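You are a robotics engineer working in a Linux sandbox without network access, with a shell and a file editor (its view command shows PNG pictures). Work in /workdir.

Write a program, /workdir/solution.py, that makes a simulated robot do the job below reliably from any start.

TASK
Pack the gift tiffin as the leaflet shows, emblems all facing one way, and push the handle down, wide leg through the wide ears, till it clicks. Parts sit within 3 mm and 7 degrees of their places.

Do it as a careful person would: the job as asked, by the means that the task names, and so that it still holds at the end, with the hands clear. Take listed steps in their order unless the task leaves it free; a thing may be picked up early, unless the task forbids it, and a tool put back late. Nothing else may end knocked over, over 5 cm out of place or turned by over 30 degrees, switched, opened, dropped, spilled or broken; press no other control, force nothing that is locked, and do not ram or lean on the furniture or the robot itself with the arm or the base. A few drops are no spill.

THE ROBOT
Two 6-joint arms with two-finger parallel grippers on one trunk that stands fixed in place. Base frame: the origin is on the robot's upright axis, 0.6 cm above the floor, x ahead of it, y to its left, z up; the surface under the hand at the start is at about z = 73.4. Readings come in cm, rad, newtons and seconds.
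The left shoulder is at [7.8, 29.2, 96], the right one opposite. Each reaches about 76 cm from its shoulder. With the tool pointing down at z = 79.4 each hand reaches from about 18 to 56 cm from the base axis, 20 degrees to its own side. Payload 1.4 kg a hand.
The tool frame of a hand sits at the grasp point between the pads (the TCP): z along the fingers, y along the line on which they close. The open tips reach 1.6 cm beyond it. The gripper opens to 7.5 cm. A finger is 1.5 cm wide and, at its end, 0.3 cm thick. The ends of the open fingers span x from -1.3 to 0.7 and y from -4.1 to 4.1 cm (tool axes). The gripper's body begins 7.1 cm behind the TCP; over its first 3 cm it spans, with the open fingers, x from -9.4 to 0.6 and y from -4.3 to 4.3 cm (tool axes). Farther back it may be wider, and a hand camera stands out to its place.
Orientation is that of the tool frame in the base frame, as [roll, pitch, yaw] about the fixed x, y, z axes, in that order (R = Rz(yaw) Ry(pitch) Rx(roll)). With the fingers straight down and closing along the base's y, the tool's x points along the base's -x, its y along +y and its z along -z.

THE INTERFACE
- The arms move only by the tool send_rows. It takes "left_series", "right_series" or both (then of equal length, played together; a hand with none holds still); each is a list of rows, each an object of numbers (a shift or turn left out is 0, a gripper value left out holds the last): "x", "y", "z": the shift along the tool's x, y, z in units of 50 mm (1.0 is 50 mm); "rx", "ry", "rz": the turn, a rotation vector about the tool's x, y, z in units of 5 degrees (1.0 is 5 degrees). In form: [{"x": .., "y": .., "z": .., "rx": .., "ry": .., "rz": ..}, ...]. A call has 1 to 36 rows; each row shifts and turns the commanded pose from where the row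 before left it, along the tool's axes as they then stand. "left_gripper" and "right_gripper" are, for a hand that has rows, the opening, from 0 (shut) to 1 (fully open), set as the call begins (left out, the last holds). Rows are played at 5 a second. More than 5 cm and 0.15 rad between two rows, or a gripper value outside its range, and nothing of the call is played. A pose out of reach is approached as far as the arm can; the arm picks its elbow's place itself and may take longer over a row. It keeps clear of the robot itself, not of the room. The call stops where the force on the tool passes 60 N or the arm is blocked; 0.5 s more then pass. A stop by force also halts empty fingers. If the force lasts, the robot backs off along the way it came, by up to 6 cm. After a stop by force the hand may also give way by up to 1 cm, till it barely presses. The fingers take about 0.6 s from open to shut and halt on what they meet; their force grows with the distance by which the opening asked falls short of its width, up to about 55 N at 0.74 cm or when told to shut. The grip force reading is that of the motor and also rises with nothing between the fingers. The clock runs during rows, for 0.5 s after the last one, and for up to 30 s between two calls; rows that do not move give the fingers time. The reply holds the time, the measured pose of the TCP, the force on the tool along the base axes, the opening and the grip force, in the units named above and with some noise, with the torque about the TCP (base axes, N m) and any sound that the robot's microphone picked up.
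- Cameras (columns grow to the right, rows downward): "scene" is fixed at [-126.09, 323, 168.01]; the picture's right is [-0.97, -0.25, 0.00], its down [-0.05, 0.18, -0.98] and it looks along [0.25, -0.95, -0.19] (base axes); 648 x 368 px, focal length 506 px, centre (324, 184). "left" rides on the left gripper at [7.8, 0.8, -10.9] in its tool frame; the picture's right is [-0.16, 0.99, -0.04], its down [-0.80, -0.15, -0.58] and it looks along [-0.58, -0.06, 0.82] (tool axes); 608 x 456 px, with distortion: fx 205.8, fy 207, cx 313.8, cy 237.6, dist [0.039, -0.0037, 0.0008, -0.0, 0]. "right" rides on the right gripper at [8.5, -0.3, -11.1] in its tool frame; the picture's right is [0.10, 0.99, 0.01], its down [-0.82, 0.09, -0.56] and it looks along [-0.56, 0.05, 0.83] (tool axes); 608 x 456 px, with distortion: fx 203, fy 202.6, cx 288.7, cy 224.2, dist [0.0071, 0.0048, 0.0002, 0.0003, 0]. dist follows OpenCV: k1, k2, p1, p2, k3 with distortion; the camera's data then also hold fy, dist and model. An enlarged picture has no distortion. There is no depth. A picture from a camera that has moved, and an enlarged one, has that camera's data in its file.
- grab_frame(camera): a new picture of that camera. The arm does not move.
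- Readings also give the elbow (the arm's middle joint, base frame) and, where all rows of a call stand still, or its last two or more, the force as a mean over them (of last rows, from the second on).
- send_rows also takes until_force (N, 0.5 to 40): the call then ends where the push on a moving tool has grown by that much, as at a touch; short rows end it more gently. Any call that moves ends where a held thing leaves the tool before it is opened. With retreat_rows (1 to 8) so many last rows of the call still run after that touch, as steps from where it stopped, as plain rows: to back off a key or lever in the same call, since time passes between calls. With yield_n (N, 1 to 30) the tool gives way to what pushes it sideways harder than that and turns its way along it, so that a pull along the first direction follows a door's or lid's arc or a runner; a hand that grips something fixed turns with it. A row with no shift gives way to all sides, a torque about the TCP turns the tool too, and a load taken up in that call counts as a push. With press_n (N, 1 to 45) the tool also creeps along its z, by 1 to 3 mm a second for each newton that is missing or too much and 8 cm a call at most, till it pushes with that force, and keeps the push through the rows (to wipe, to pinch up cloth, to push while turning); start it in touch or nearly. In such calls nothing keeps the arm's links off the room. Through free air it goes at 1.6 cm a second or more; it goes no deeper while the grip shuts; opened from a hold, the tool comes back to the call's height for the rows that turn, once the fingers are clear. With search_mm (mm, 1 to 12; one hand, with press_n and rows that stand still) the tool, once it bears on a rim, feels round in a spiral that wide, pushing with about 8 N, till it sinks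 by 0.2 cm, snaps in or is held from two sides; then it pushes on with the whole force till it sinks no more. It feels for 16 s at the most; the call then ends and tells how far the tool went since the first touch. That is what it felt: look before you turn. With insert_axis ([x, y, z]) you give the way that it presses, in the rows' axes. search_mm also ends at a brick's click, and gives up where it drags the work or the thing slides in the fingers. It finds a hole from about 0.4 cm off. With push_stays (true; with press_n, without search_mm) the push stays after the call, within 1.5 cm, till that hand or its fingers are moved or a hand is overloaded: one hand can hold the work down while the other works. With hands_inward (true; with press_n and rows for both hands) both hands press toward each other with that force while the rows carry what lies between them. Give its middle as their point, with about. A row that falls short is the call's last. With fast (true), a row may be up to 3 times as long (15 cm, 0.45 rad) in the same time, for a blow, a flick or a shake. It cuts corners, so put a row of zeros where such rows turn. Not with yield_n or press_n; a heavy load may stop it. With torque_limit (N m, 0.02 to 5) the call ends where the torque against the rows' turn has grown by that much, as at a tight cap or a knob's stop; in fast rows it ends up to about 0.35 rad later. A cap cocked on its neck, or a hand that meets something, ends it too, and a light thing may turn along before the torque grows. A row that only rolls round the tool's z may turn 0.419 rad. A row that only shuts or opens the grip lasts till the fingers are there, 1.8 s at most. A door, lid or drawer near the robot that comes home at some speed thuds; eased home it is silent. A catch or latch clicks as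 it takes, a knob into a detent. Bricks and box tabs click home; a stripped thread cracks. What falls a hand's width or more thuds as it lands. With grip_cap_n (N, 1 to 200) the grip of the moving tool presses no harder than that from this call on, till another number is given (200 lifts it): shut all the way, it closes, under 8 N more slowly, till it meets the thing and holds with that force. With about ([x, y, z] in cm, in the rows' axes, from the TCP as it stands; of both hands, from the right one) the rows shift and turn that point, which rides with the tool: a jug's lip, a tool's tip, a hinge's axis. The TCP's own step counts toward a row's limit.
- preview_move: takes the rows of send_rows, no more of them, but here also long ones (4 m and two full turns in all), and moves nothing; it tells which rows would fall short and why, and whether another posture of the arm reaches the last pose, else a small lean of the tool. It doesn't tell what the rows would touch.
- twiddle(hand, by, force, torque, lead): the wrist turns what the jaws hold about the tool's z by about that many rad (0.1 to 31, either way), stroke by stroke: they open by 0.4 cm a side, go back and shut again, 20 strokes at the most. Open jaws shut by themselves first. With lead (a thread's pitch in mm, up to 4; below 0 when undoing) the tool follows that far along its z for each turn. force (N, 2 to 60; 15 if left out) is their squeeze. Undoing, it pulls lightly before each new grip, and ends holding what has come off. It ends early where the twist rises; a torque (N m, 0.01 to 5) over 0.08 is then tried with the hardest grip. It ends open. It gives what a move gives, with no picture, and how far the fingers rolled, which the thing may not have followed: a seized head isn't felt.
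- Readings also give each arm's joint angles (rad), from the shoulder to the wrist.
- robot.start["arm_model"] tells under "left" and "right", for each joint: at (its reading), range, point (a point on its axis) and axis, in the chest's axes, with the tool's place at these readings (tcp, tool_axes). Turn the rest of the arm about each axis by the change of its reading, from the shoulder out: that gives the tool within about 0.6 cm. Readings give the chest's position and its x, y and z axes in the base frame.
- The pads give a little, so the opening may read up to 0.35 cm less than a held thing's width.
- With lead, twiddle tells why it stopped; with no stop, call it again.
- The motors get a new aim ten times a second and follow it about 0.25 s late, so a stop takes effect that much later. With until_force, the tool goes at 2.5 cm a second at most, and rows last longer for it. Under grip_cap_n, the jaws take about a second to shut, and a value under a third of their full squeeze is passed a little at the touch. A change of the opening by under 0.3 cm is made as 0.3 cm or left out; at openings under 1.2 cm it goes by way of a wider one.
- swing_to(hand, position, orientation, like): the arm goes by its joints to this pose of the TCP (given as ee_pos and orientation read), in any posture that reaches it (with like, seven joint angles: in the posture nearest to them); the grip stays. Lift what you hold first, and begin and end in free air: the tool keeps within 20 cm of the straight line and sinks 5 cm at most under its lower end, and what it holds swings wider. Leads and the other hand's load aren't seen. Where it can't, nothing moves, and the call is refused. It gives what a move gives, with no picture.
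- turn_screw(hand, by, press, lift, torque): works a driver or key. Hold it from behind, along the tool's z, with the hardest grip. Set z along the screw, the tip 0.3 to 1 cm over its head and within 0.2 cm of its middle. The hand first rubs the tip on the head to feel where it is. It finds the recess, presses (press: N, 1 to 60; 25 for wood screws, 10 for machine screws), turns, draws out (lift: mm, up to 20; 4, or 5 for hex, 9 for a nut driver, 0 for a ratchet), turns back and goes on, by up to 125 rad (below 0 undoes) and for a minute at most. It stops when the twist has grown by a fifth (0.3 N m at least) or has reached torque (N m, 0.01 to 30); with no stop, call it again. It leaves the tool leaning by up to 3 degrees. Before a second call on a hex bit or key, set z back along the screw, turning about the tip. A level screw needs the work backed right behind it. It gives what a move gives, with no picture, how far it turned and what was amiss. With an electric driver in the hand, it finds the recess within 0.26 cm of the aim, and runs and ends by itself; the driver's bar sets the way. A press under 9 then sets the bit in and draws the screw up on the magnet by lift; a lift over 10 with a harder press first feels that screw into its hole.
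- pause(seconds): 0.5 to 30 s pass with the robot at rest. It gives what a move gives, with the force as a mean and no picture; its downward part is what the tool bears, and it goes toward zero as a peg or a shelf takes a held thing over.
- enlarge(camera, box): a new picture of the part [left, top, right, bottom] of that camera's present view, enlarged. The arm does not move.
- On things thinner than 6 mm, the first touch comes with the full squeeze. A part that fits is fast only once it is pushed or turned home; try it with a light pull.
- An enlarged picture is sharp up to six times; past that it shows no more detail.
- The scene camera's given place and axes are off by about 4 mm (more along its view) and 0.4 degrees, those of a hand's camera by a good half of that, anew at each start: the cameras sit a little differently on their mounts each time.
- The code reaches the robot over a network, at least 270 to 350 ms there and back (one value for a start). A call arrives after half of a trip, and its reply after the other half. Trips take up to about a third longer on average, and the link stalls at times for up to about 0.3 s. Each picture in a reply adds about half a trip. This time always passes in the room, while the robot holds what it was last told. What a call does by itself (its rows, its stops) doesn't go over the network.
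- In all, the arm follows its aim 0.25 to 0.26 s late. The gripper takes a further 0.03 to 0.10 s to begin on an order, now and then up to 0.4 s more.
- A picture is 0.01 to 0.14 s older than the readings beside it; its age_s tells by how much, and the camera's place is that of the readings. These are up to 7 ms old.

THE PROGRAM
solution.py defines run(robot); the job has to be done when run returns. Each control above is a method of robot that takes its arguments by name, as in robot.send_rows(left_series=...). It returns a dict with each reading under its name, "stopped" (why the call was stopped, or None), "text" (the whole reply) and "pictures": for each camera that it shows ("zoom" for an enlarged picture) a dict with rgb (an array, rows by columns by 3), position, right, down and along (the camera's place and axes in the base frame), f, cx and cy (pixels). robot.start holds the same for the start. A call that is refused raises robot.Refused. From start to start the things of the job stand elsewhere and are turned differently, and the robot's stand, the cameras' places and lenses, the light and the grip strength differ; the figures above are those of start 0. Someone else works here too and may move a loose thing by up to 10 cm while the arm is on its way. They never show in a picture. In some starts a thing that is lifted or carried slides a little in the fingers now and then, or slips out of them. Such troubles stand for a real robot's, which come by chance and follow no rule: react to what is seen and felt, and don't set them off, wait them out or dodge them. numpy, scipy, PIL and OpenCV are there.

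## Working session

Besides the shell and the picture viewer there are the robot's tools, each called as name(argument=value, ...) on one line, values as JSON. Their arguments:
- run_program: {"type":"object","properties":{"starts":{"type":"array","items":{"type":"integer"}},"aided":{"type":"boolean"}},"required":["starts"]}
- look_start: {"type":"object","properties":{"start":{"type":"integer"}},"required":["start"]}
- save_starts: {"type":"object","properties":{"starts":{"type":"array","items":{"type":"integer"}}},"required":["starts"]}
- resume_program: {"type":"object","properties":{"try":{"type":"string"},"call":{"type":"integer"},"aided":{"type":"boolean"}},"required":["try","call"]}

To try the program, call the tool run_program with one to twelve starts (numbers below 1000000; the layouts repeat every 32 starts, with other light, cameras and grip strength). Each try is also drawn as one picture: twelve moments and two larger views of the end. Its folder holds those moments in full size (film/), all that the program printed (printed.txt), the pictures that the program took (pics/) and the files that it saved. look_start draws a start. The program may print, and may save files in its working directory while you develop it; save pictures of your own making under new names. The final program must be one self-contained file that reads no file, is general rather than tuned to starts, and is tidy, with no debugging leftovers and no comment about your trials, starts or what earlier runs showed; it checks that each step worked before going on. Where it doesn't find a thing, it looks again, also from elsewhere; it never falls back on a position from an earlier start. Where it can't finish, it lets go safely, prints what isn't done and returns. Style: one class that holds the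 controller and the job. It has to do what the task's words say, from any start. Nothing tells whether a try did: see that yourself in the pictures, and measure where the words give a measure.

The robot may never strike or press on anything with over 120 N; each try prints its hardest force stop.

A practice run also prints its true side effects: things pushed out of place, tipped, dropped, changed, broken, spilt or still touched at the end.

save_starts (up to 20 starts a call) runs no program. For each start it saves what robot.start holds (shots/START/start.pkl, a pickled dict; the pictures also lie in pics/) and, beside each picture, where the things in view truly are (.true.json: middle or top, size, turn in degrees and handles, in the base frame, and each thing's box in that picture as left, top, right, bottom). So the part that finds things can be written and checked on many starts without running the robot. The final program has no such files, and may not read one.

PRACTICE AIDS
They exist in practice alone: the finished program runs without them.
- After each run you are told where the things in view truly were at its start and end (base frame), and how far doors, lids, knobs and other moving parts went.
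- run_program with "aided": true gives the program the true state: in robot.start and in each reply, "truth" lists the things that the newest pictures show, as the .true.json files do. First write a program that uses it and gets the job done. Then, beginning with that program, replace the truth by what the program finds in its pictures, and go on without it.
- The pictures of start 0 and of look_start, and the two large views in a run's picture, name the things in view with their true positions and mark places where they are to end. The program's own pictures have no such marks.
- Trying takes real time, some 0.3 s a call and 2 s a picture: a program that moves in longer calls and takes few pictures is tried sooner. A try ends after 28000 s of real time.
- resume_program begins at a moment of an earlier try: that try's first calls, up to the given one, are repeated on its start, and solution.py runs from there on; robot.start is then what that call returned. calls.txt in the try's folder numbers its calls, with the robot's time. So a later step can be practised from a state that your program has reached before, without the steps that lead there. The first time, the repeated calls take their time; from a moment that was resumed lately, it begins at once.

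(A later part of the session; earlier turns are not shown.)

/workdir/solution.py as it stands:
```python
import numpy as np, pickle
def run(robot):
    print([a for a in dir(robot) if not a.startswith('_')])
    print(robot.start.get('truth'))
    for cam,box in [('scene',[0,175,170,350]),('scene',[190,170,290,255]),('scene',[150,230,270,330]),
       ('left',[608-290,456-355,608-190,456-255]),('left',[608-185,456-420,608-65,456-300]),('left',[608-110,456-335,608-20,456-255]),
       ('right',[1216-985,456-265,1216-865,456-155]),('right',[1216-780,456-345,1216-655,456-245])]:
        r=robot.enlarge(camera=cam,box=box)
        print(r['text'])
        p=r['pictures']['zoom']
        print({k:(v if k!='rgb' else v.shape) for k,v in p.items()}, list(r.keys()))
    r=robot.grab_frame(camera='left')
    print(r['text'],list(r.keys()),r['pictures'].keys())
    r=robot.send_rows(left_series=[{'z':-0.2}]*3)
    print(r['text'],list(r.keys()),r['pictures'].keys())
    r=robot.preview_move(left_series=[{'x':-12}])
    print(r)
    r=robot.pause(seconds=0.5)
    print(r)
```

View /workdir/v/b.png

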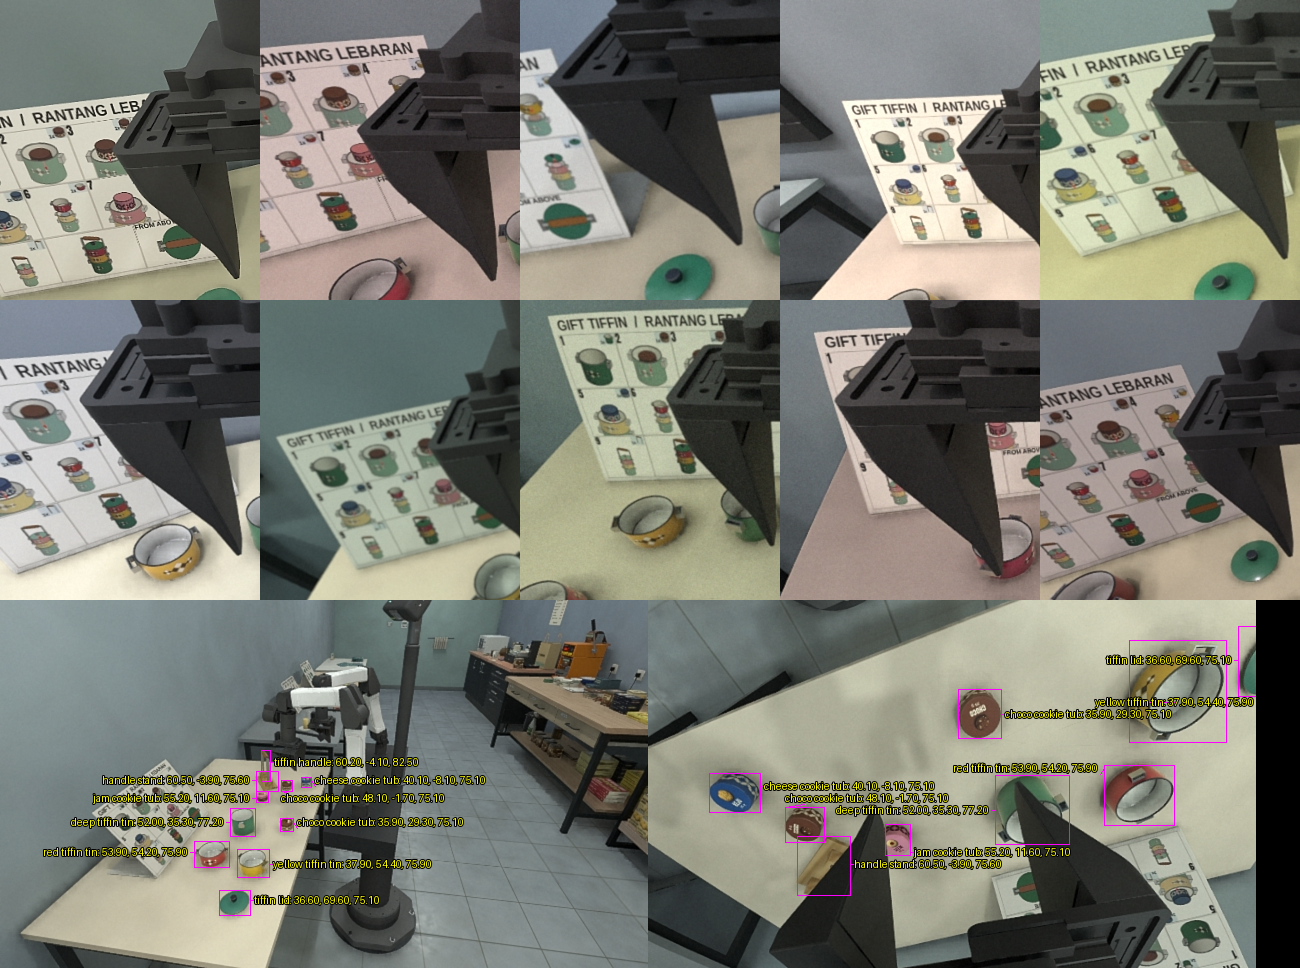

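```bash
cd /workdir; python3 - <<'E'
import pickle,numpy as np
from scipy.spatial.transform import Rotation as Ro
np.set_printoptions(precision=4,suppress=True,linewidth=170)
def chain(m,q):
    T=np.eye(4);P=[];A=[]
    for i in [0,1,3,4,5,6]:
        p=np.array(m['point'][i]);a=np.array(m['axis'][i]);a/=np.linalg.norm(a)
        P.append(T[:3,:3]@p+T[:3,3]);A.append(T[:3,:3]@a)
        R=Ro.from_rotvec(a*(q[i]-m['at'][i])).as_matrix();S=np.eye(4);S[:3,:3]=R;S[:3,3]=p-R@p;T=T@S
    return np.array(P),np.array(A),T[:3,:3]@m['tcp']+T[:3,3],T[:3,:3]@np.array(m['tool_axes']).T
for s in [0,7]:
  d=pickle.load(open(f'shots/{s}/start.pkl','rb'))
  for h in ['left','right']:
    m=d['arm_model'][h]
    P,A,t,R=chain(m,[0,0,0,np.pi/2,0,np.pi/2,0])
    print(s,h);print(np.hstack([P,A]));print(t,R.ravel())
print(Ro.from_euler('xyz',d['right_orientation']).as_matrix(),np.array(m['tool_axes']).T)
E
```

```text
0 left
[[ 6.     30.     -4.09    0.      0.     -1.    ]
 [ 7.9972 29.9919  0.      0.0001  1.      0.    ]
 [ 8.0059 29.9988 26.4033  0.0001  1.     -0.    ]
 [32.5043 29.9941 32.3995  0.0001  1.     -0.    ]
 [39.9083 29.9948 36.3452  0.0001 -0.      1.    ]
 [43.4347 29.9942 32.3967 -1.      0.      0.0001]]
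[56.5326 30.0003 27.9988] [-0.0001  0.      1.      0.0001  1.     -0.     -1.     -0.     -0.0001]
0 right
[[  6.     -30.      -4.09     0.       0.       1.    ]
 [  7.9948 -29.997    0.      -0.       1.       0.    ]
 [  8.0032 -29.9978  26.4054  -0.       1.       0.    ]
 [ 32.4927 -29.9977  32.3993  -0.       1.      -0.    ]
 [ 39.8905 -30.0055  36.352   -0.0001   0.0001  -1.    ]
 [ 43.423  -30.0031  32.4005   1.       0.0001  -0.0001]]
[ 56.5234 -30.0023  28.0014] [-0.0001 -0.0001  1.      0.      1.      0.0001 -1.      0.     -0.0001]
7 left
[[ 6.     30.     -4.09    0.      0.     -1.    ]
 [ 8.0026 29.9953  0.      0.0001  1.      0.    ]
 [ 7.9964 30.0036 26.399   0.0001  1.      0.    ]
 [32.5014 29.9917 32.4014  0.0001  1.     -0.    ]
 [39.9014 29.9981 36.3455 -0.      0.      1.    ]
 [43.4316 29.9966 32.3927 -1.      0.0001 -0.    ]]
[56.5363 29.9999 27.9951] [ 0.0001  0.0001  1.0001  0.      1.     -0.0001 -1.      0.0001  0.    ]
7 right
[[  6.     -30.      -4.09     0.       0.       1.    ]
 [  7.999  -29.9925   0.      -0.       1.       0.    ]
 [  7.9994 -29.9971  26.3989  -0.       1.      -0.    ]
 [ 32.5008 -29.9924  32.3977  -0.       1.      -0.    ]
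 [ 39.9057 -29.9992  36.3446  -0.0002  -0.      -1.    ]
 [ 43.4311 -29.9977  32.3976   1.       0.0001  -0.0001]]
[ 56.5311 -30.0024  27.9969] [-0.0001 -0.0001  1.      0.      1.      0.0001 -1.      0.     -0.0001]
[[-0.9999 -0.0106 -0.0001]
 [-0.0106  0.9999  0.0106]
 [ 0.      0.0106 -0.9999]] [[-0.9999 -0.0103 -0.0001]
 [-0.0103  0.9999  0.01  ]
 [ 0.      0.01   -1.    ]]
```

```bash
mkdir -p /workdir/dev; cd /workdir; cat > dev/kin.py <<'E'
import numpy as np, pickle, time, cv2
from scipy.spatial.transform import Rotation
SIDE = {'left': 1.0, 'right': -1.0}
LOW = np.array([-2.58, -1.536, -1.536, -1.536, -1.536, -2.059])
HIGH = np.array([2.58, 2.059, 1.483, 1.536, 1.536, 2.059])
R0 = np.array([[0., 0, 1], [0, 1, 0], [-1, 0, 0]])
WRIST = np.array([4.4, 0, 16.63])
def rot(v): return Rotation.from_rotvec(v).as_matrix()
def logr(R): return Rotation.from_matrix(R).as_rotvec()
def rx(a): return rot([a,0,0])
def ry(a): return rot([0,a,0])
def rz(a): return rot([0,0,a])
def pose(R=np.eye(3), p=(0,0,0)):
    T = np.eye(4); T[:3,:3] = R; T[:3,3] = p; return T
def inv(T): return pose(T[:3,:3].T, -T[:3,:3].T@T[:3,3])
def fk(h, a):
    R = rz(a[0]); p = np.array([6, 30*SIDE[h], 96.]) + R@[2,0,0]
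    R = R@ry(a[1]); p = p + R@[0,0,26.4]
    R = R@ry(a[2]); p = p + R@[24.5,0,6]
    R = R@ry(a[3]); p = p + R@[7.4,0,0]
    R = R@rz(a[4])@rx(a[5])@R0
    return pose(R, p + R@WRIST)
def ik(h, T):
    R = T[:3,:3]; w = T[:3,3] - R@WRIST - [6, 30*SIDE[h], 96.]
    a1 = np.arctan2(w[1], w[0]); M = rz(-a1)@R@R0.T
    a5 = np.arcsin(np.clip(M[1,0],-1,1)); pit = np.arctan2(-M[2,0], M[0,0]); a6 = np.arctan2(-M[1,2], M[1,1])
    r = np.hypot(w[0], w[1]) - 2 - 7.4*np.cos(pit); z = w[2] + 7.4*np.sin(pit)
    L1, L2 = 26.4, np.hypot(24.5, 6); c = (r*r+z*z-L1*L1-L2*L2)/(2*L1*L2)
    if abs(c) > 1: return None
    b = np.arccos(c); a2 = np.arctan2(r, z) - np.arctan2(L2*np.sin(b), L1+L2*np.cos(b))
    a3 = b - np.arctan2(24.5, 6)
    return np.array([a1, a2, a3, pit-a2-a3, a5, a6])
def ok(a, m=0.03): return a is not None and np.all(a > LOW+m) and np.all(a < HIGH-m)
def read_pose(r, h): return pose(Rotation.from_euler('xyz', r[h+'_orientation']).as_matrix(), r[h+'_ee_pos'])
def read_q(r, h):
    q = r[h+'_joint angles']; s = SIDE[h]
    return np.array([-s*q[0], q[1], q[3]-np.pi/2, q[4], s*(q[5]-np.pi/2), -s*q[6]])
def rows_between(Ts):
    out = []
    for A, B in zip(Ts[:-1], Ts[1:]):
        D = inv(A)@B
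        out.append(dict(zip(['x','y','z','rx','ry','rz'], map(float, np.r_[D[:3,3]/5, np.degrees(logr(D[:3,:3]))/5]))))
    return out
DOWN = np.diag([-1., 1, -1])
def aim(h, p, tilt=0, roll=0, side=0):
    az = np.arctan2(p[1]-30*SIDE[h], p[0]-6)
    return pose(rz(az)@ry(-np.radians(tilt))@rx(np.radians(side))@DOWN@rz(np.radians(roll)), p)
class Dev:
    def __init__(s, robot):
        s.r = robot; s.last = robot.start; s.log = []; s.pics = []
        s.cmd = {h: read_q(robot.start, h) for h in SIDE}
    def goq(s, h, a, step=0.06, grip=None, hold=0, **kw):
        a0 = s.cmd[h]; n = max(1, int(np.ceil(np.max(np.abs(a-a0)*[1,1,1,.7,.7,.5])/step)))
        while True:
            Ts = [fk(h, a0+(a-a0)*k/n) for k in range(n+1)]
            rows = rows_between(Ts)
            if all(np.linalg.norm([r['x'],r['y'],r['z']])<.95 and np.linalg.norm([r['rx'],r['ry'],r['rz']])<1.6 for r in rows): break
            n += 1
        rows += [{}]*hold
        for i in range(0, len(rows), 36):
            k = {h+'_series': rows[i:i+36]}
            if grip is not None: k[h+'_gripper'] = grip
            s.last = s.r.send_rows(**k, **kw)
            extra = [l for l in s.last['text'].split('\n') if not l.startswith(('left_','right_','chest','clock')) and 'allow a turn' not in l]
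            if extra or s.last['stopped']: print('  !!', s.last['stopped'], extra)
        s.cmd[h] = np.array(a)
        s.log.append(dict(h=h, cmd=np.array(a), q=read_q(s.last,h), T=read_pose(s.last,h), f=s.last[h+'_ft_force'], t=s.last[h+'_torque'], clock=s.last['clock']))
        return s.last
    def go(s, h, T, **kw):
        a = ik(h, T)
        if not ok(a): print('unreachable', h, T[:3,3], a); return None
        return s.goq(h, a, **kw)
    def keep(s, r, name, h, tag):
        p = dict(r['pictures'][name]); p.update(h=h, tag=tag, truth=r.get('truth'), q={k: read_q(s.last,k) for k in SIDE}, T={k: read_pose(s.last,k) for k in SIDE}, cmd=dict(s.cmd), w={k: s.last[k+'_gripper_width'] for k in SIDE})
        s.pics.append(p); return p
    def frame(s, h, tag=''): return s.keep(s.r.grab_frame(camera=h), h, h, tag)
    def zoom_box(s, h, box, tag=''): return s.keep(s.r.enlarge(camera=h, box=[int(b) for b in box]), 'zoom', h, tag)
    def zoom_at(s, h, P, rad, tag=''):
        c = s.r.start['pictures'][h]
        C = pose(np.c_[c['right'], c['down'], c['along']], c['position'])
        if h != 'scene': C = read_pose(s.last, h)@inv(read_pose(s.r.start, h))@C
        x = (inv(C)@np.r_[P,1])[:3]; u = x[:2]/x[2]*c['f']+[c['cx'],c['cy']]; d = max(rad*c['f']/x[2]*np.linalg.norm(x)/x[2], 30)
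        H, W = c['rgb'].shape[:2]
        b = [max(0,u[0]-d), max(0,u[1]-d), min(W,u[0]+d), min(H,u[1]+d)]
        if b[2]-b[0] < 20 or b[3]-b[1] < 20: return None
        return s.zoom_box(h, b, tag)
    def save(s): pickle.dump(dict(log=s.log, pics=s.pics), open('data.pkl','wb'))
np.set_printoptions(precision=3, suppress=True, linewidth=170)
E
cat > dev/e1.py <<'E'
def run(robot):
    import os; print(os.getcwd())
    d = Dev(robot); h='left'
    print(np.abs(fk(h,d.cmd[h])-read_pose(robot.start,h)).max(), ik(h,read_pose(robot.start,h))-d.cmd[h])
    def show(tag):
        l=d.log[-1]; print(tag, 'err mrad', np.round((l['q']-l['cmd'])*1000), 'dp', l['T'][:3,3]-fk(h,l['cmd'])[:3,3], l['f'], l['t'], l['clock'])
    a = ik(h, aim(h,[42,25,93],20))
    d.goq(h,a); show('go')
    d.goq(h,a,hold=3); show('hold')
    d.goq(h,a,hold=8); show('hold')
    for sg in [1,-1]:
      for k in range(10):
        a=a+sg*0.006; d.goq(h,a); show('step%+d'%sg)
    for sg in [1,-1,1,-1]:
        a=a+sg*0.08*np.array([1,1,-1,1,1,1]); d.goq(h,a,step=0.02); show('big%+d'%sg)
        d.goq(h,a,hold=3); show('hold')
    for p,t,r in [([60,20,90],40,0),([65,10,95],60,0),([45,10,105],50,80),([45,10,105],50,-80),([30,30,92],0,0)]:
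        d.go(h,aim(h,p,t,r)); show(str((p,t,r)))
        d.goq(h,d.cmd[h],hold=3); show('hold')
    d.save()
E
cat dev/kin.py dev/e1.py > solution.py
```

```text
(no output)
```

run_program(starts=[1], aided=true)

```text
start 1: the program ran to its end; ended at 68 s after 41 calls; force stops 0; side effects: none; picture: runs/005_start1/film.png
truly, at the start (base frame, cm): deep tiffin tin middle [34.6, 22.3, 78.5], turned -25.0 degrees; choco cookie tub middle [34.0, -2.8, 76.4], turned 168.0 degrees; choco cookie tub middle [51.0, 12.1, 76.4], turned -50.0 degrees; yellow tiffin tin middle [31.9, 37.9, 77.2], turned -46.0 degrees; cheese cookie tub middle [40.1, -18.3, 76.4], turned 124.0 degrees; red tiffin tin middle [29.4, 52.6, 77.2], turned -118.0 degrees; jam cookie tub middle [60.7, -2.0, 76.4], turned -87.0 degrees; tiffin lid middle [44.4, 50.8, 76.3], turned 76.0 degrees; tiffin handle middle [50.4, -6.5, 83.9], turned -82.0 degrees; handle stand middle [50.7, -6.5, 76.8], turned -82.0 degrees
truly, at the end (base frame, cm): deep tiffin tin middle [34.6, 22.3, 78.5], turned -25.0 degrees; choco cookie tub middle [34.0, -2.8, 76.4], turned 168.0 degrees; choco cookie tub middle [51.0, 12.1, 76.4], turned -50.0 degrees; yellow tiffin tin middle [31.9, 37.9, 77.2], turned -46.0 degrees; cheese cookie tub middle [40.1, -18.3, 76.4], turned 124.0 degrees; red tiffin tin middle [29.4, 52.6, 77.2], turned -118.0 degrees; jam cookie tub middle [60.7, -2.0, 76.4], turned -87.0 degrees; tiffin lid middle [44.4, 50.8, 76.3], turned 76.0 degrees; tiffin handle middle [50.4, -6.5, 83.9], turned -82.0 degrees; handle stand middle [50.7, -6.5, 76.8], turned -82.0 degrees; leaflet middle [67.0, 52.9, 88.6], turned -83.0 degrees
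ad [ 1.  7. -3. 16.  8.  6.] dp [-0.308  0.252 -0.147] [1.4, 0.7, -3.1] [0.04, 0.07, -0.05] 25.1
step-1 err mrad [ 2.  4.  2. 14.  9. 12.] dp [-0.383  0.322 -0.19 ] [0.5, 0.5, -2.9] [0.05, 0.07, -0.02] 26.2
step-1 err mrad [ 3.  5.  1. 13. 11. 10.] dp [-0.331  0.404 -0.241] [0.2, 0.8, -2.3] [0.07, 0.06, -0.06] 27.3
step-1 err mrad [ 7. -0.  5. 12.  5. 14.] dp [-0.37  0.45 -0.19] [1.1, 1.7, -2.2] [0.09, 0.06, -0.05] 28.4
big+1 err mrad [ -1.  -8.   8. -13. -10. -10.] dp [ 0.078 -0.244  0.028] [-5.9, -0.5, -0.6] [-0.08, -0.1, 0.01] 30.3
hold err mrad [ -1.  -6.   8.  -9.  -3. -10.] dp [-0.012 -0.164 -0.002] [-6.9, 0.0, -2.6] [-0.06, -0.09, 0.03] 32.0
big-1 err mrad [ 4.  2.  0. 12. 10. 14.] dp [-0.29  0.39 -0.11] [5.7, 0.5, 0.8] [0.06, 0.06, -0.04] 33.9
hold err mrad [ 4. -0.  1. 10.  9. 10.] dp [-0.25  0.34 -0.13] [5.6, 0.4, 0.4] [0.07, 0.06, -0.02] 35.5
big+1 err mrad [  0.  -3.   1.  -9. -10. -15.] dp [ 0.158 -0.234  0.058] [-6.6, 0.0, -2.5] [-0.06, -0.05, 0.02] 37.4
hold err mrad [  2.  -1.  -1.  -7. -10. -12.] dp [ 0.178 -0.174  0.028] [-6.3, -1.6, -1.5] [-0.07, -0.08, 0.06] 39.1
big-1 err mrad [ 7. -3.  8.  8.  5. 17.] dp [-0.4   0.46 -0.13] [7.4, -0.1, 1.3] [0.11, 0.08, -0.03] 41.0
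hold err mrad [ 5. -3.  8.  5.  3. 14.] dp [-0.32  0.39 -0.16] [1.8, 1.0, -0.2] [0.08, 0.03, -0.05] 42.8
([60, 20, 90], 40, 0) err mrad [  5. -15.  24.  11.   3.   9.] dp [-0.67  0.46 -0.18] [-7.8, 2.1, -0.1] [0.11, 0.09, -0.01] 45.3
hold err mrad [  5. -14.  24.   2.   3.   9.] dp [-0.5   0.43 -0.11] [-5.7, 1.6, 1.1] [0.05, 0.11, 0.02] 46.9
([65, 10, 95], 60, 0) err mrad [  6. -12.  19.  17.   2.   7.] dp [-0.51  0.6  -0.41] [-4.7, 1.2, 0.5] [0.14, 0.09, 0.03] 48.6
hold err mrad [  6. -10.  19.   3.   0.   7.] dp [-0.3   0.47 -0.21] [-7.6, 2.1, -0.5] [0.11, 0.07, 0.01] 50.3
([45, 10, 105], 50, 80) err mrad [  3.  -2.  15. -23.  -8. -18.] dp [ 0.04 -0.06 -0.21] [3.0, -2.4, -0.2] [-0.09, -0.04, 0.04] 53.9
hold err mrad [  3.  -2.  13. -16.  -8. -11.] dp [-0.01 -0.   -0.31] [0.1, -0.4, -3.6] [-0.13, -0.03, 0.03] 55.6
([45, 10, 105], 50, -80) err mrad [-2. -4.  2. -7. 11. 23.] dp [0.05 0.11 0.04] [-1.4, -0.8, 0.5] [0.06, -0.08, -0.02] 61.0
hold err mrad [-2. -4.  2. -7. 11. 11.] dp [0.08 0.09 0.09] [-0.8, -0.9, -0.8] [0.05, -0.08, 0.01] 62.7
([30, 30, 92], 0, 0) err mrad [ -2.  -5.  -0. -12.  -5. -31.] dp [ 0.32 -0.27  0.08] [0.4, -1.1, 1.4] [-0.03, -0.04, 0.07] 65.8
hold err mrad [ -0.  -5.   3.  -5.  -5. -14.] dp [ 0.04 -0.13  0.03] [2.6, -1.2, 1.3] [-0.06, -0.07, 0.1] 67.5
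```

```bash
cd /workdir; d=$(ls -d runs/* | tail -1); ls $d; cat $d/printed.txt
```

```text
calls.txt
data.pkl
film
film.png
pics
printed.txt
solution.py
/workdir/runs/005_start1
0.048827616697334264 [ 0.002 -0.     0.001  0.001 -0.001  0.001]
go err mrad [ -2.  -1.   0.  19.   0. -23.] dp [-0.49 -0.1  -0.01] [-0.2, -0.2, 2.6] [-0.01, 0.07, 0.04] 2.5
hold err mrad [ -2.  -0.   0.   5.   0. -14.] dp [-0.13 -0.11 -0.01] [-0.1, -0.2, 2.7] [-0.05, 0.06, 0.05] 4.2
hold err mrad [ -2.  -0.   0.   5.   0. -14.] dp [-0.13 -0.11 -0.01] [-1.1, -0.5, 2.2] [0.01, 0.06, 0.09] 6.9
step+1 err mrad [-1. -4.  2. -3. -6. -9.] dp [-0.061 -0.136  0.069] [-1.3, -0.2, 2.6] [-0.07, 0.0, 0.04] 7.9
step+1 err mrad [  2.  -5.   7.  -9. -10. -12.] dp [-0.003 -0.168  0.   ] [-4.9, 0.0, -1.6] [-0.04, -0.06, 0.03] 9.0
step+1 err mrad [  3.  -5.   3. -10.  -8. -11.] dp [ 0.102 -0.088  0.083] [0.9, 0.4, 2.0] [-0.07, -0.06, 0.01] 10.1
step+1 err mrad [  1.  -4.   2. -11.  -8.  -8.] dp [ 0.206 -0.174  0.146] [-0.3, -0.9, 1.4] [-0.07, -0.07, 0.06] 11.1
step+1 err mrad [  2.  -7.   3.  -8.  -8. -11.] dp [ 0.107 -0.117  0.121] [-1.6, 0.1, 1.5] [-0.06, -0.02, 0.07] 12.2
step+1 err mrad [ -1.  -9.   6. -10.  -5. -10.] dp [ 0.086 -0.136  0.197] [-0.7, -0.1, 1.8] [-0.1, -0.05, 0.04] 13.3
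step+1 err mrad [ 0. -7.  1. -4. -6. -9.] dp [ 0.062 -0.111  0.205] [-4.5, -0.3, -0.5] [-0.05, -0.08, 0.0] 14.4
step+1 err mrad [  3. -11.   4.  -7. -12.  -6.] dp [ 0.115 -0.093  0.283] [-1.8, 0.0, 1.4] [-0.08, -0.06, 0.06] 15.5
step+1 err mrad [ 0. -8.  2. -9. -9. -7.] dp [ 0.204 -0.16   0.212] [-1.3, -0.6, 2.1] [-0.05, -0.04, 0.07] 16.5
step+1 err mrad [-1. -9.  4. -8. -6. -8.] dp [ 0.09  -0.194  0.193] [-0.5, 0.0, 2.6] [-0.04, -0.02, 0.07] 17.6
step-1 err mrad [ 0. -3.  2. -1.  0. -2.] dp [-0.006  0.02   0.082] [-3.3, 0.1, -0.2] [0.0, -0.07, -0.01] 18.7
step-1 err mrad [-3.  1. -1.  5.  6.  3.] dp [-0.105  0.027 -0.017] [-3.1, 0.8, -1.1] [0.04, 0.0, -0.06] 19.8
step-1 err mrad [-3.  4.  1. 10. 10.  9.] dp [-0.308  0.109 -0.125] [0.1, 0.7, -2.8] [0.06, 0.09, -0.02] 20.9
step-1 err mrad [-1.  5.  2.  9.  9.  8.] dp [-0.324  0.174 -0.193] [1.8, -0.2, -2.8] [0.04, 0.06, -0.04] 21.9
step-1 err mrad [ 0.  2. -1. 11. 10.  5.] dp [-0.263  0.183 -0.059] [3.6, 1.1, -1.4] [0.06, 0.09, -0.04] 23.0
step-1 err mrad [ 1.  6. -3. 16.  5.  9.] dp [-0.324  0.206 -0.124] [-0.5, 0.2, -2.8] [0.08, 0.04, -0.04] 24.1
step-1 err mrad [ 1.  7. -3. 16.  8.  6.] dp [-0.308  0.252 -0.147] [1.4, 0.7, -3.1] [0.04, 0.07, -0.05] 25.1
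step-1 err mrad [ 2.  4.  2. 14.  9. 12.] dp [-0.383  0.322 -0.19 ] [0.5, 0.5, -2.9] [0.05, 0.07, -0.02] 26.2
step-1 err mrad [ 3.  5.  1. 13. 11. 10.] dp [-0.331  0.404 -0.241] [0.2, 0.8, -2.3] [0.07, 0.06, -0.06] 27.3
step-1 err mrad [ 7. -0.  5. 12.  5. 14.] dp [-0.37  0.45 -0.19] [1.1, 1.7, -2.2] [0.09, 0.06, -0.05] 28.4
big+1 err mrad [ -1.  -8.   8. -13. -10. -10.] dp [ 0.078 -0.244  0.028] [-5.9, -0.5, -0.6] [-0.08, -0.1, 0.01] 30.3
hold err mrad [ -1.  -6.   8.  -9.  -3. -10.] dp [-0.012 -0.164 -0.002] [-6.9, 0.0, -2.6] [-0.06, -0.09, 0.03] 32.0
big-1 err mrad [ 4.  2.  0. 12. 10. 14.] dp [-0.29  0.39 -0.11] [5.7, 0.5, 0.8] [0.06, 0.06, -0.04] 33.9
hold err mrad [ 4. -0.  1. 10.  9. 10.] dp [-0.25  0.34 -0.13] [5.6, 0.4, 0.4] [0.07, 0.06, -0.02] 35.5
big+1 err mrad [  0.  -3.   1.  -9. -10. -15.] dp [ 0.158 -0.234  0.058] [-6.6, 0.0, -2.5] [-0.06, -0.05, 0.02] 37.4
hold err mrad [  2.  -1.  -1.  -7. -10. -12.] dp [ 0.178 -0.174  0.028] [-6.3, -1.6, -1.5] [-0.07, -0.08, 0.06] 39.1
big-1 err mrad [ 7. -3.  8.  8.  5. 17.] dp [-0.4   0.46 -0.13] [7.4, -0.1, 1.3] [0.11, 0.08, -0.03] 41.0
hold err mrad [ 5. -3.  8.  5.  3. 14.] dp [-0.32  0.39 -0.16] [1.8, 1.0, -0.2] [0.08, 0.03, -0.05] 42.8
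([60, 20, 90], 40, 0) err mrad [  5. -15.  24.  11.   3.   9.] dp [-0.67  0.46 -0.18] [-7.8, 2.1, -0.1] [0.11, 0.09, -0.01] 45.3
hold err mrad [  5. -14.  24.   2.   3.   9.] dp [-0.5   0.43 -0.11] [-5.7, 1.6, 1.1] [0.05, 0.11, 0.02] 46.9
([65, 10, 95], 60, 0) err mrad [  6. -12.  19.  17.   2.   7.] dp [-0.51  0.6  -0.41] [-4.7, 1.2, 0.5] [0.14, 0.09, 0.03] 48.6
hold err mrad [  6. -10.  19.   3.   0.   7.] dp [-0.3   0.47 -0.21] [-7.6, 2.1, -0.5] [0.11, 0.07, 0.01] 50.3
([45, 10, 105], 50, 80) err mrad [  3.  -2.  15. -23.  -8. -18.] dp [ 0.04 -0.06 -0.21] [3.0, -2.4, -0.2] [-0.09, -0.04, 0.04] 53.9
hold err mrad [  3.  -2.  13. -16.  -8. -11.] dp [-0.01 -0.   -0.31] [0.1, -0.4, -3.6] [-0.13, -0.03, 0.03] 55.6
([45, 10, 105], 50, -80) err mrad [-2. -4.  2. -7. 11. 23.] dp [0.05 0.11 0.04] [-1.4, -0.8, 0.5] [0.06, -0.08, -0.02] 61.0
hold err mrad [-2. -4.  2. -7. 11. 11.] dp [0.08 0.09 0.09] [-0.8, -0.9, -0.8] [0.05, -0.08, 0.01] 62.7
([30, 30, 92], 0, 0) err mrad [ -2.  -5.  -0. -12.  -5. -31.] dp [ 0.32 -0.27  0.08] [0.4, -1.1, 1.4] [-0.03, -0.04, 0.07] 65.8
hold err mrad [ -0.  -5.   3.  -5.  -5. -14.] dp [ 0.04 -0.13  0.03] [2.6, -1.2, 1.3] [-0.06, -0.07, 0.1] 67.5
```

```bash
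cd /workdir; sed -i 's/^def read_q(r, h):/def read_q(r, h): return ik(h, read_pose(r, h))\ndef read_q0(r, h):/' dev/kin.py
cat > dev/e2.py <<'E'
def run(robot):
    d = Dev(robot)
    tr = {t['name']:t for t in robot.start['truth']}
    C = lambda n: np.array(tr[n]['centre'])
    # fingers of the left hand, seen by its own camera
    for g in [1,0.7,0.25,0]:
        d.goq('left', d.cmd['left'], grip=g, hold=4); d.zoom_box('left',[0,0,608,456],'own%g'%g)
    d.goq('left', d.cmd['left'], grip=1, hold=4)
    # fingers seen by the other camera
    d.go('right', pose(rz(np.radians(60))@ry(-np.radians(30))@DOWN, [36,-9,99]), hold=3)
    for yaw,g in [(0,0.7),(-90,0.7),(-90,0),(45,0.7)]:
        d.go('left', pose(rz(np.radians(yaw))@DOWN, [29,10,92]), hold=3, grip=g)
        d.frame('right','fing'); d.zoom_at('right',[29,10,96],8,'fing%g'%yaw)
        d.zoom_at('scene',[29,10,96],8,'fings')
    d.go('left', aim('left',[30,25,100]), grip=1)
    # handle
    for p,t,r in [([44,-14,97],25,0),([46,-12,97],25,60),([48,-22,92],20,-60),([46,0,97],30,80)]:
        if d.go('right', aim('right',p,t,r), hold=3) is None: continue
        d.frame('right','h'); d.zoom_at('right',C('tiffin handle'),10,'handle')
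        for sg in (1,-1):
            u=np.array([np.cos(np.radians(tr['tiffin handle']['yaw'])),np.sin(np.radians(tr['tiffin handle']['yaw'])),0])
            d.zoom_at('right',C('tiffin handle')+sg*5*u+[0,0,5],3.5,'htop')
    d.go('right', aim('right',[30,-20,100]))
    d.zoom_at('right',C('cheese cookie tub'),4,'tub')
    d.go('right', aim('right',[28,-30,84],0,0)); d.zoom_at('right',C('cheese cookie tub'),4,'tub')
    d.go('right', aim('right',[28,-30,100]))
    d.save()
E
cat dev/kin.py dev/e2.py > solution.py
cat > dev/sheet.py <<'E'
import sys,pickle,cv2,numpy as np,glob
def sheet(ims,cols=3,size=(608,456),out='/workdir/v/a.png'):
    T=[]
    for im in ims:
        k=min(size[0]/im.shape[1],size[1]/im.shape[0]);a=cv2.resize(im,None,fx=k,fy=k,interpolation=cv2.INTER_AREA if k<1 else cv2.INTER_CUBIC)[:size[1],:size[0]]
        t=np.zeros((size[1],size[0],3),np.uint8);t[:a.shape[0],:a.shape[1]]=a;T.append(t)
    while len(T)%cols:T.append(T[0]*0)
    cv2.imwrite(out,np.vstack([np.hstack(T[i:i+cols]) for i in range(0,len(T),cols)]))
def lab(im,t):
    im=np.ascontiguousarray(im);cv2.putText(im,str(t),(4,20),0,.7,(0,0,0),4);cv2.putText(im,str(t),(4,20),0,.7,(0,255,255),2);return im
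if __name__=='__main__':
    d=pickle.load(open(glob.glob(f'/workdir/runs/{sys.argv[1]}*/data.pkl')[0],'rb'))
    pre=tuple(sys.argv[2].split(','));cols=int(sys.argv[3]);w=int(sys.argv[4])
    sheet([lab(p['rgb'][:,:,::-1] if p['h']=='scene' else p['rgb'][::-1,::-1,::-1],f"{i} {p['tag']}") for i,p in enumerate(d['pics']) if p['tag'].startswith(pre) or str(i) in pre],cols,(w,w*3//4))
E
```

```text
(no output)
```

run_program(starts=[1], aided=true)

```text
start 1: the program ran to its end; ended at 73 s after 52 calls; force stops 0; side effects: none; picture: runs/006_start1/film.png
truly, at the start (base frame, cm): deep tiffin tin middle [34.6, 22.3, 78.5], turned -25.0 degrees; choco cookie tub middle [34.0, -2.8, 76.4], turned 168.0 degrees; choco cookie tub middle [51.0, 12.1, 76.4], turned -50.0 degrees; yellow tiffin tin middle [31.9, 37.9, 77.2], turned -46.0 degrees; cheese cookie tub middle [40.1, -18.3, 76.4], turned 124.0 degrees; red tiffin tin middle [29.4, 52.6, 77.2], turned -118.0 degrees; jam cookie tub middle [60.7, -2.0, 76.4], turned -87.0 degrees; tiffin lid middle [44.4, 50.8, 76.3], turned 76.0 degrees; tiffin handle middle [50.4, -6.5, 83.9], turned -82.0 degrees; handle stand middle [50.7, -6.5, 76.8], turned -82.0 degrees
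truly, at the end (base frame, cm): deep tiffin tin middle [34.6, 22.3, 78.5], turned -25.0 degrees; choco cookie tub middle [34.0, -2.8, 76.4], turned 168.0 degrees; choco cookie tub middle [51.0, 12.1, 76.4], turned -50.0 degrees; yellow tiffin tin middle [31.9, 37.9, 77.2], turned -46.0 degrees; cheese cookie tub middle [40.1, -18.3, 76.4], turned 124.0 degrees; red tiffin tin middle [29.4, 52.6, 77.2], turned -118.0 degrees; jam cookie tub middle [60.7, -2.0, 76.4], turned -87.0 degrees; tiffin lid middle [44.4, 50.8, 76.3], turned 76.0 degrees; tiffin handle middle [50.4, -6.5, 83.9], turned -82.0 degrees; handle stand middle [50.7, -6.5, 76.8], turned -82.0 degrees
  !! None ['left hand out of reach, approached as far as the arm can: row 10 (row 10: the arm would meet the other arm; short by 0.2 cm and 0.14 rad)']
```

```bash
cd /workdir; python3 dev/sheet.py 006 fing,own 4 420
```

```text
(no output)
```

View /workdir/v/a.png

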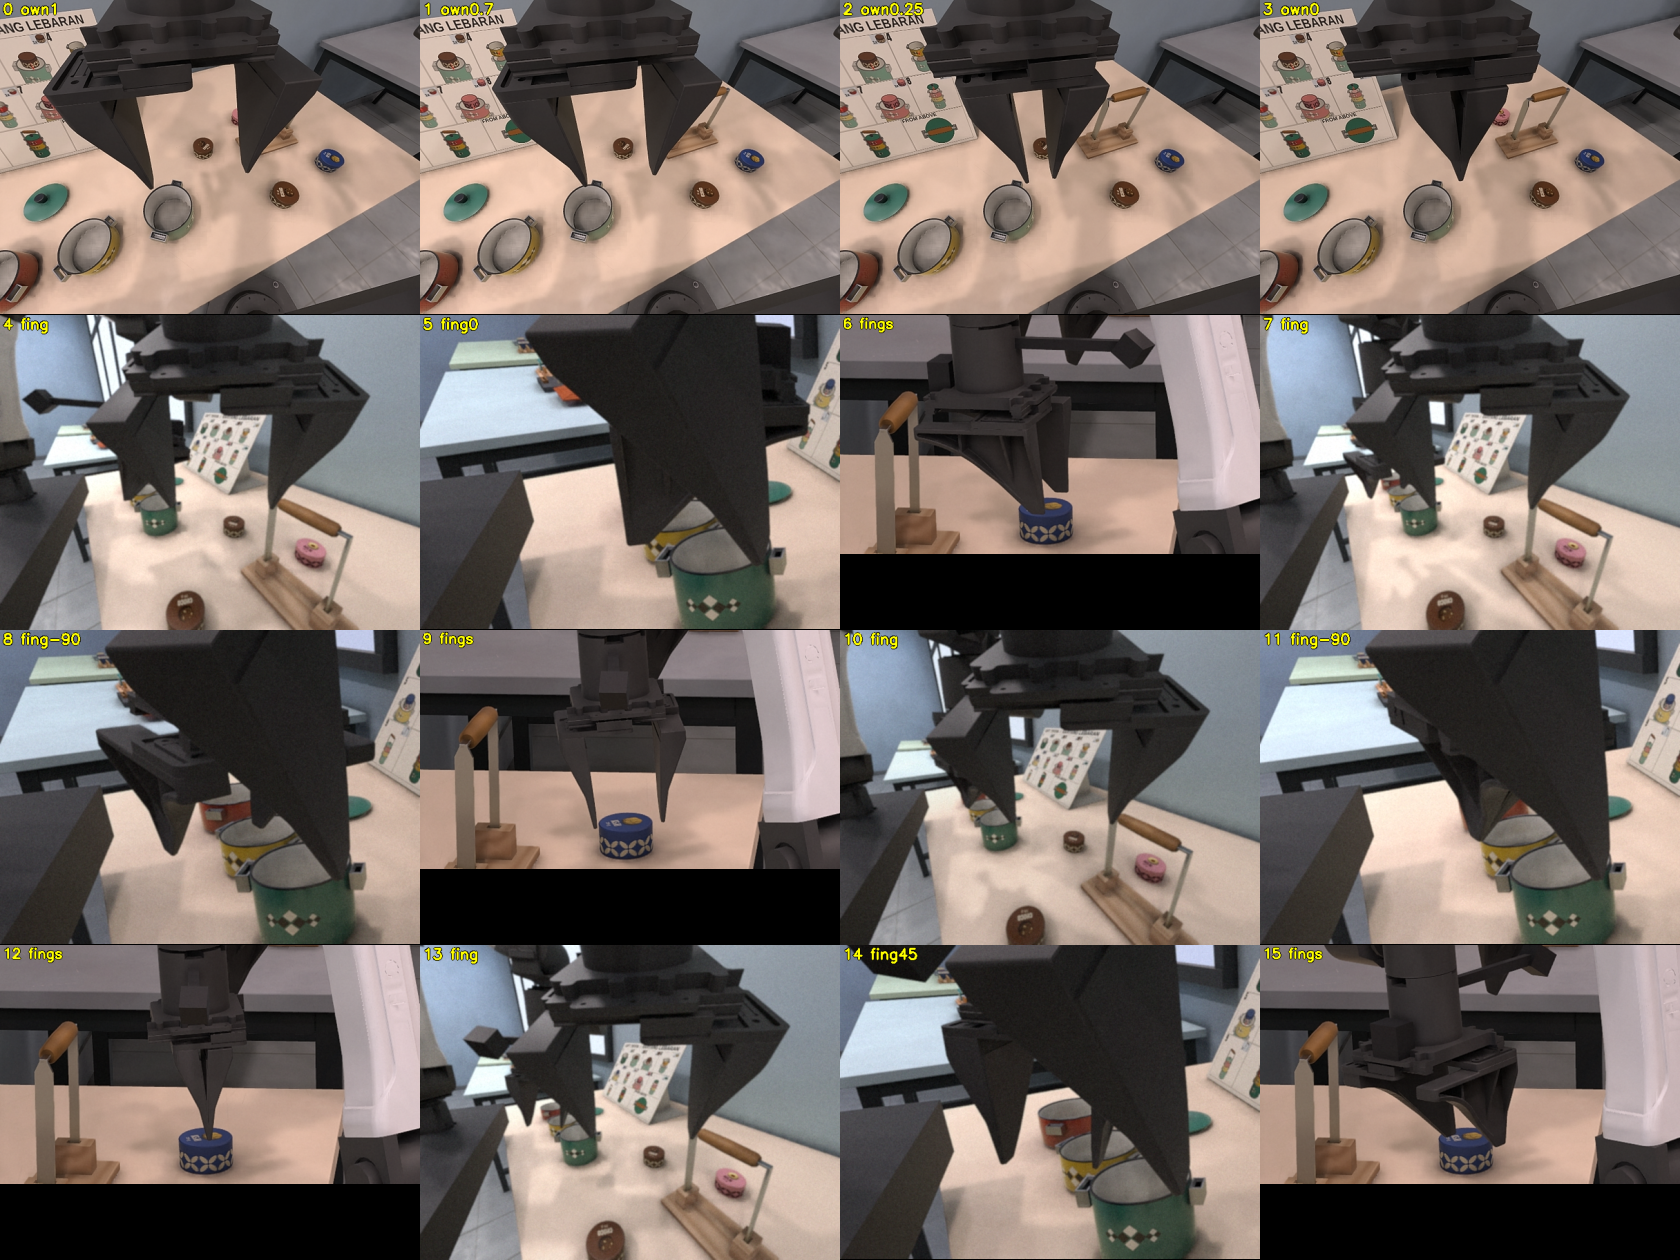

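```bash
cd /workdir; python3 - <<'E'
import sys;sys.path.insert(0,'dev')
from sheet import *
d=pickle.load(open('runs/006_start1/data.pkl','rb'))
ims=[]
for i in (6,9):
    p=d['pics'][i];z=(np.array([29,12.6 if i==6 else 10,96])-p['position'])@p['along'];k=p['f']/z
    im=cv2.resize(p['rgb'][100:330,100:430,::-1],None,fx=2.5,fy=2.5,interpolation=cv2.INTER_CUBIC)
    im=(255*(im/255.)**.6).astype(np.uint8);k*=2.5;kv=k*0.9464
    x0,y0=(560,520) if i==6 else (550,503)
    for j in range(-15,15):
        cv2.line(im,(int(x0+j*k),0),(int(x0+j*k),600),(0,255,0) if j else (0,0,255),1);cv2.line(im,(0,int(y0+j*kv)),(900,int(y0+j*kv)),(0,255,0) if j else (0,0,255),1)
    ims.append(im);print(p['w'],k)
cv2.imwrite('v/b.png',np.hstack(ims))
E
python3 dev/sheet.py 006 handle,htop,tub 4 400
```

```text
{'left': 5.3, 'right': 7.5} 46.89179365481409
{'left': 5.3, 'right': 7.5} 46.22365858215286
```

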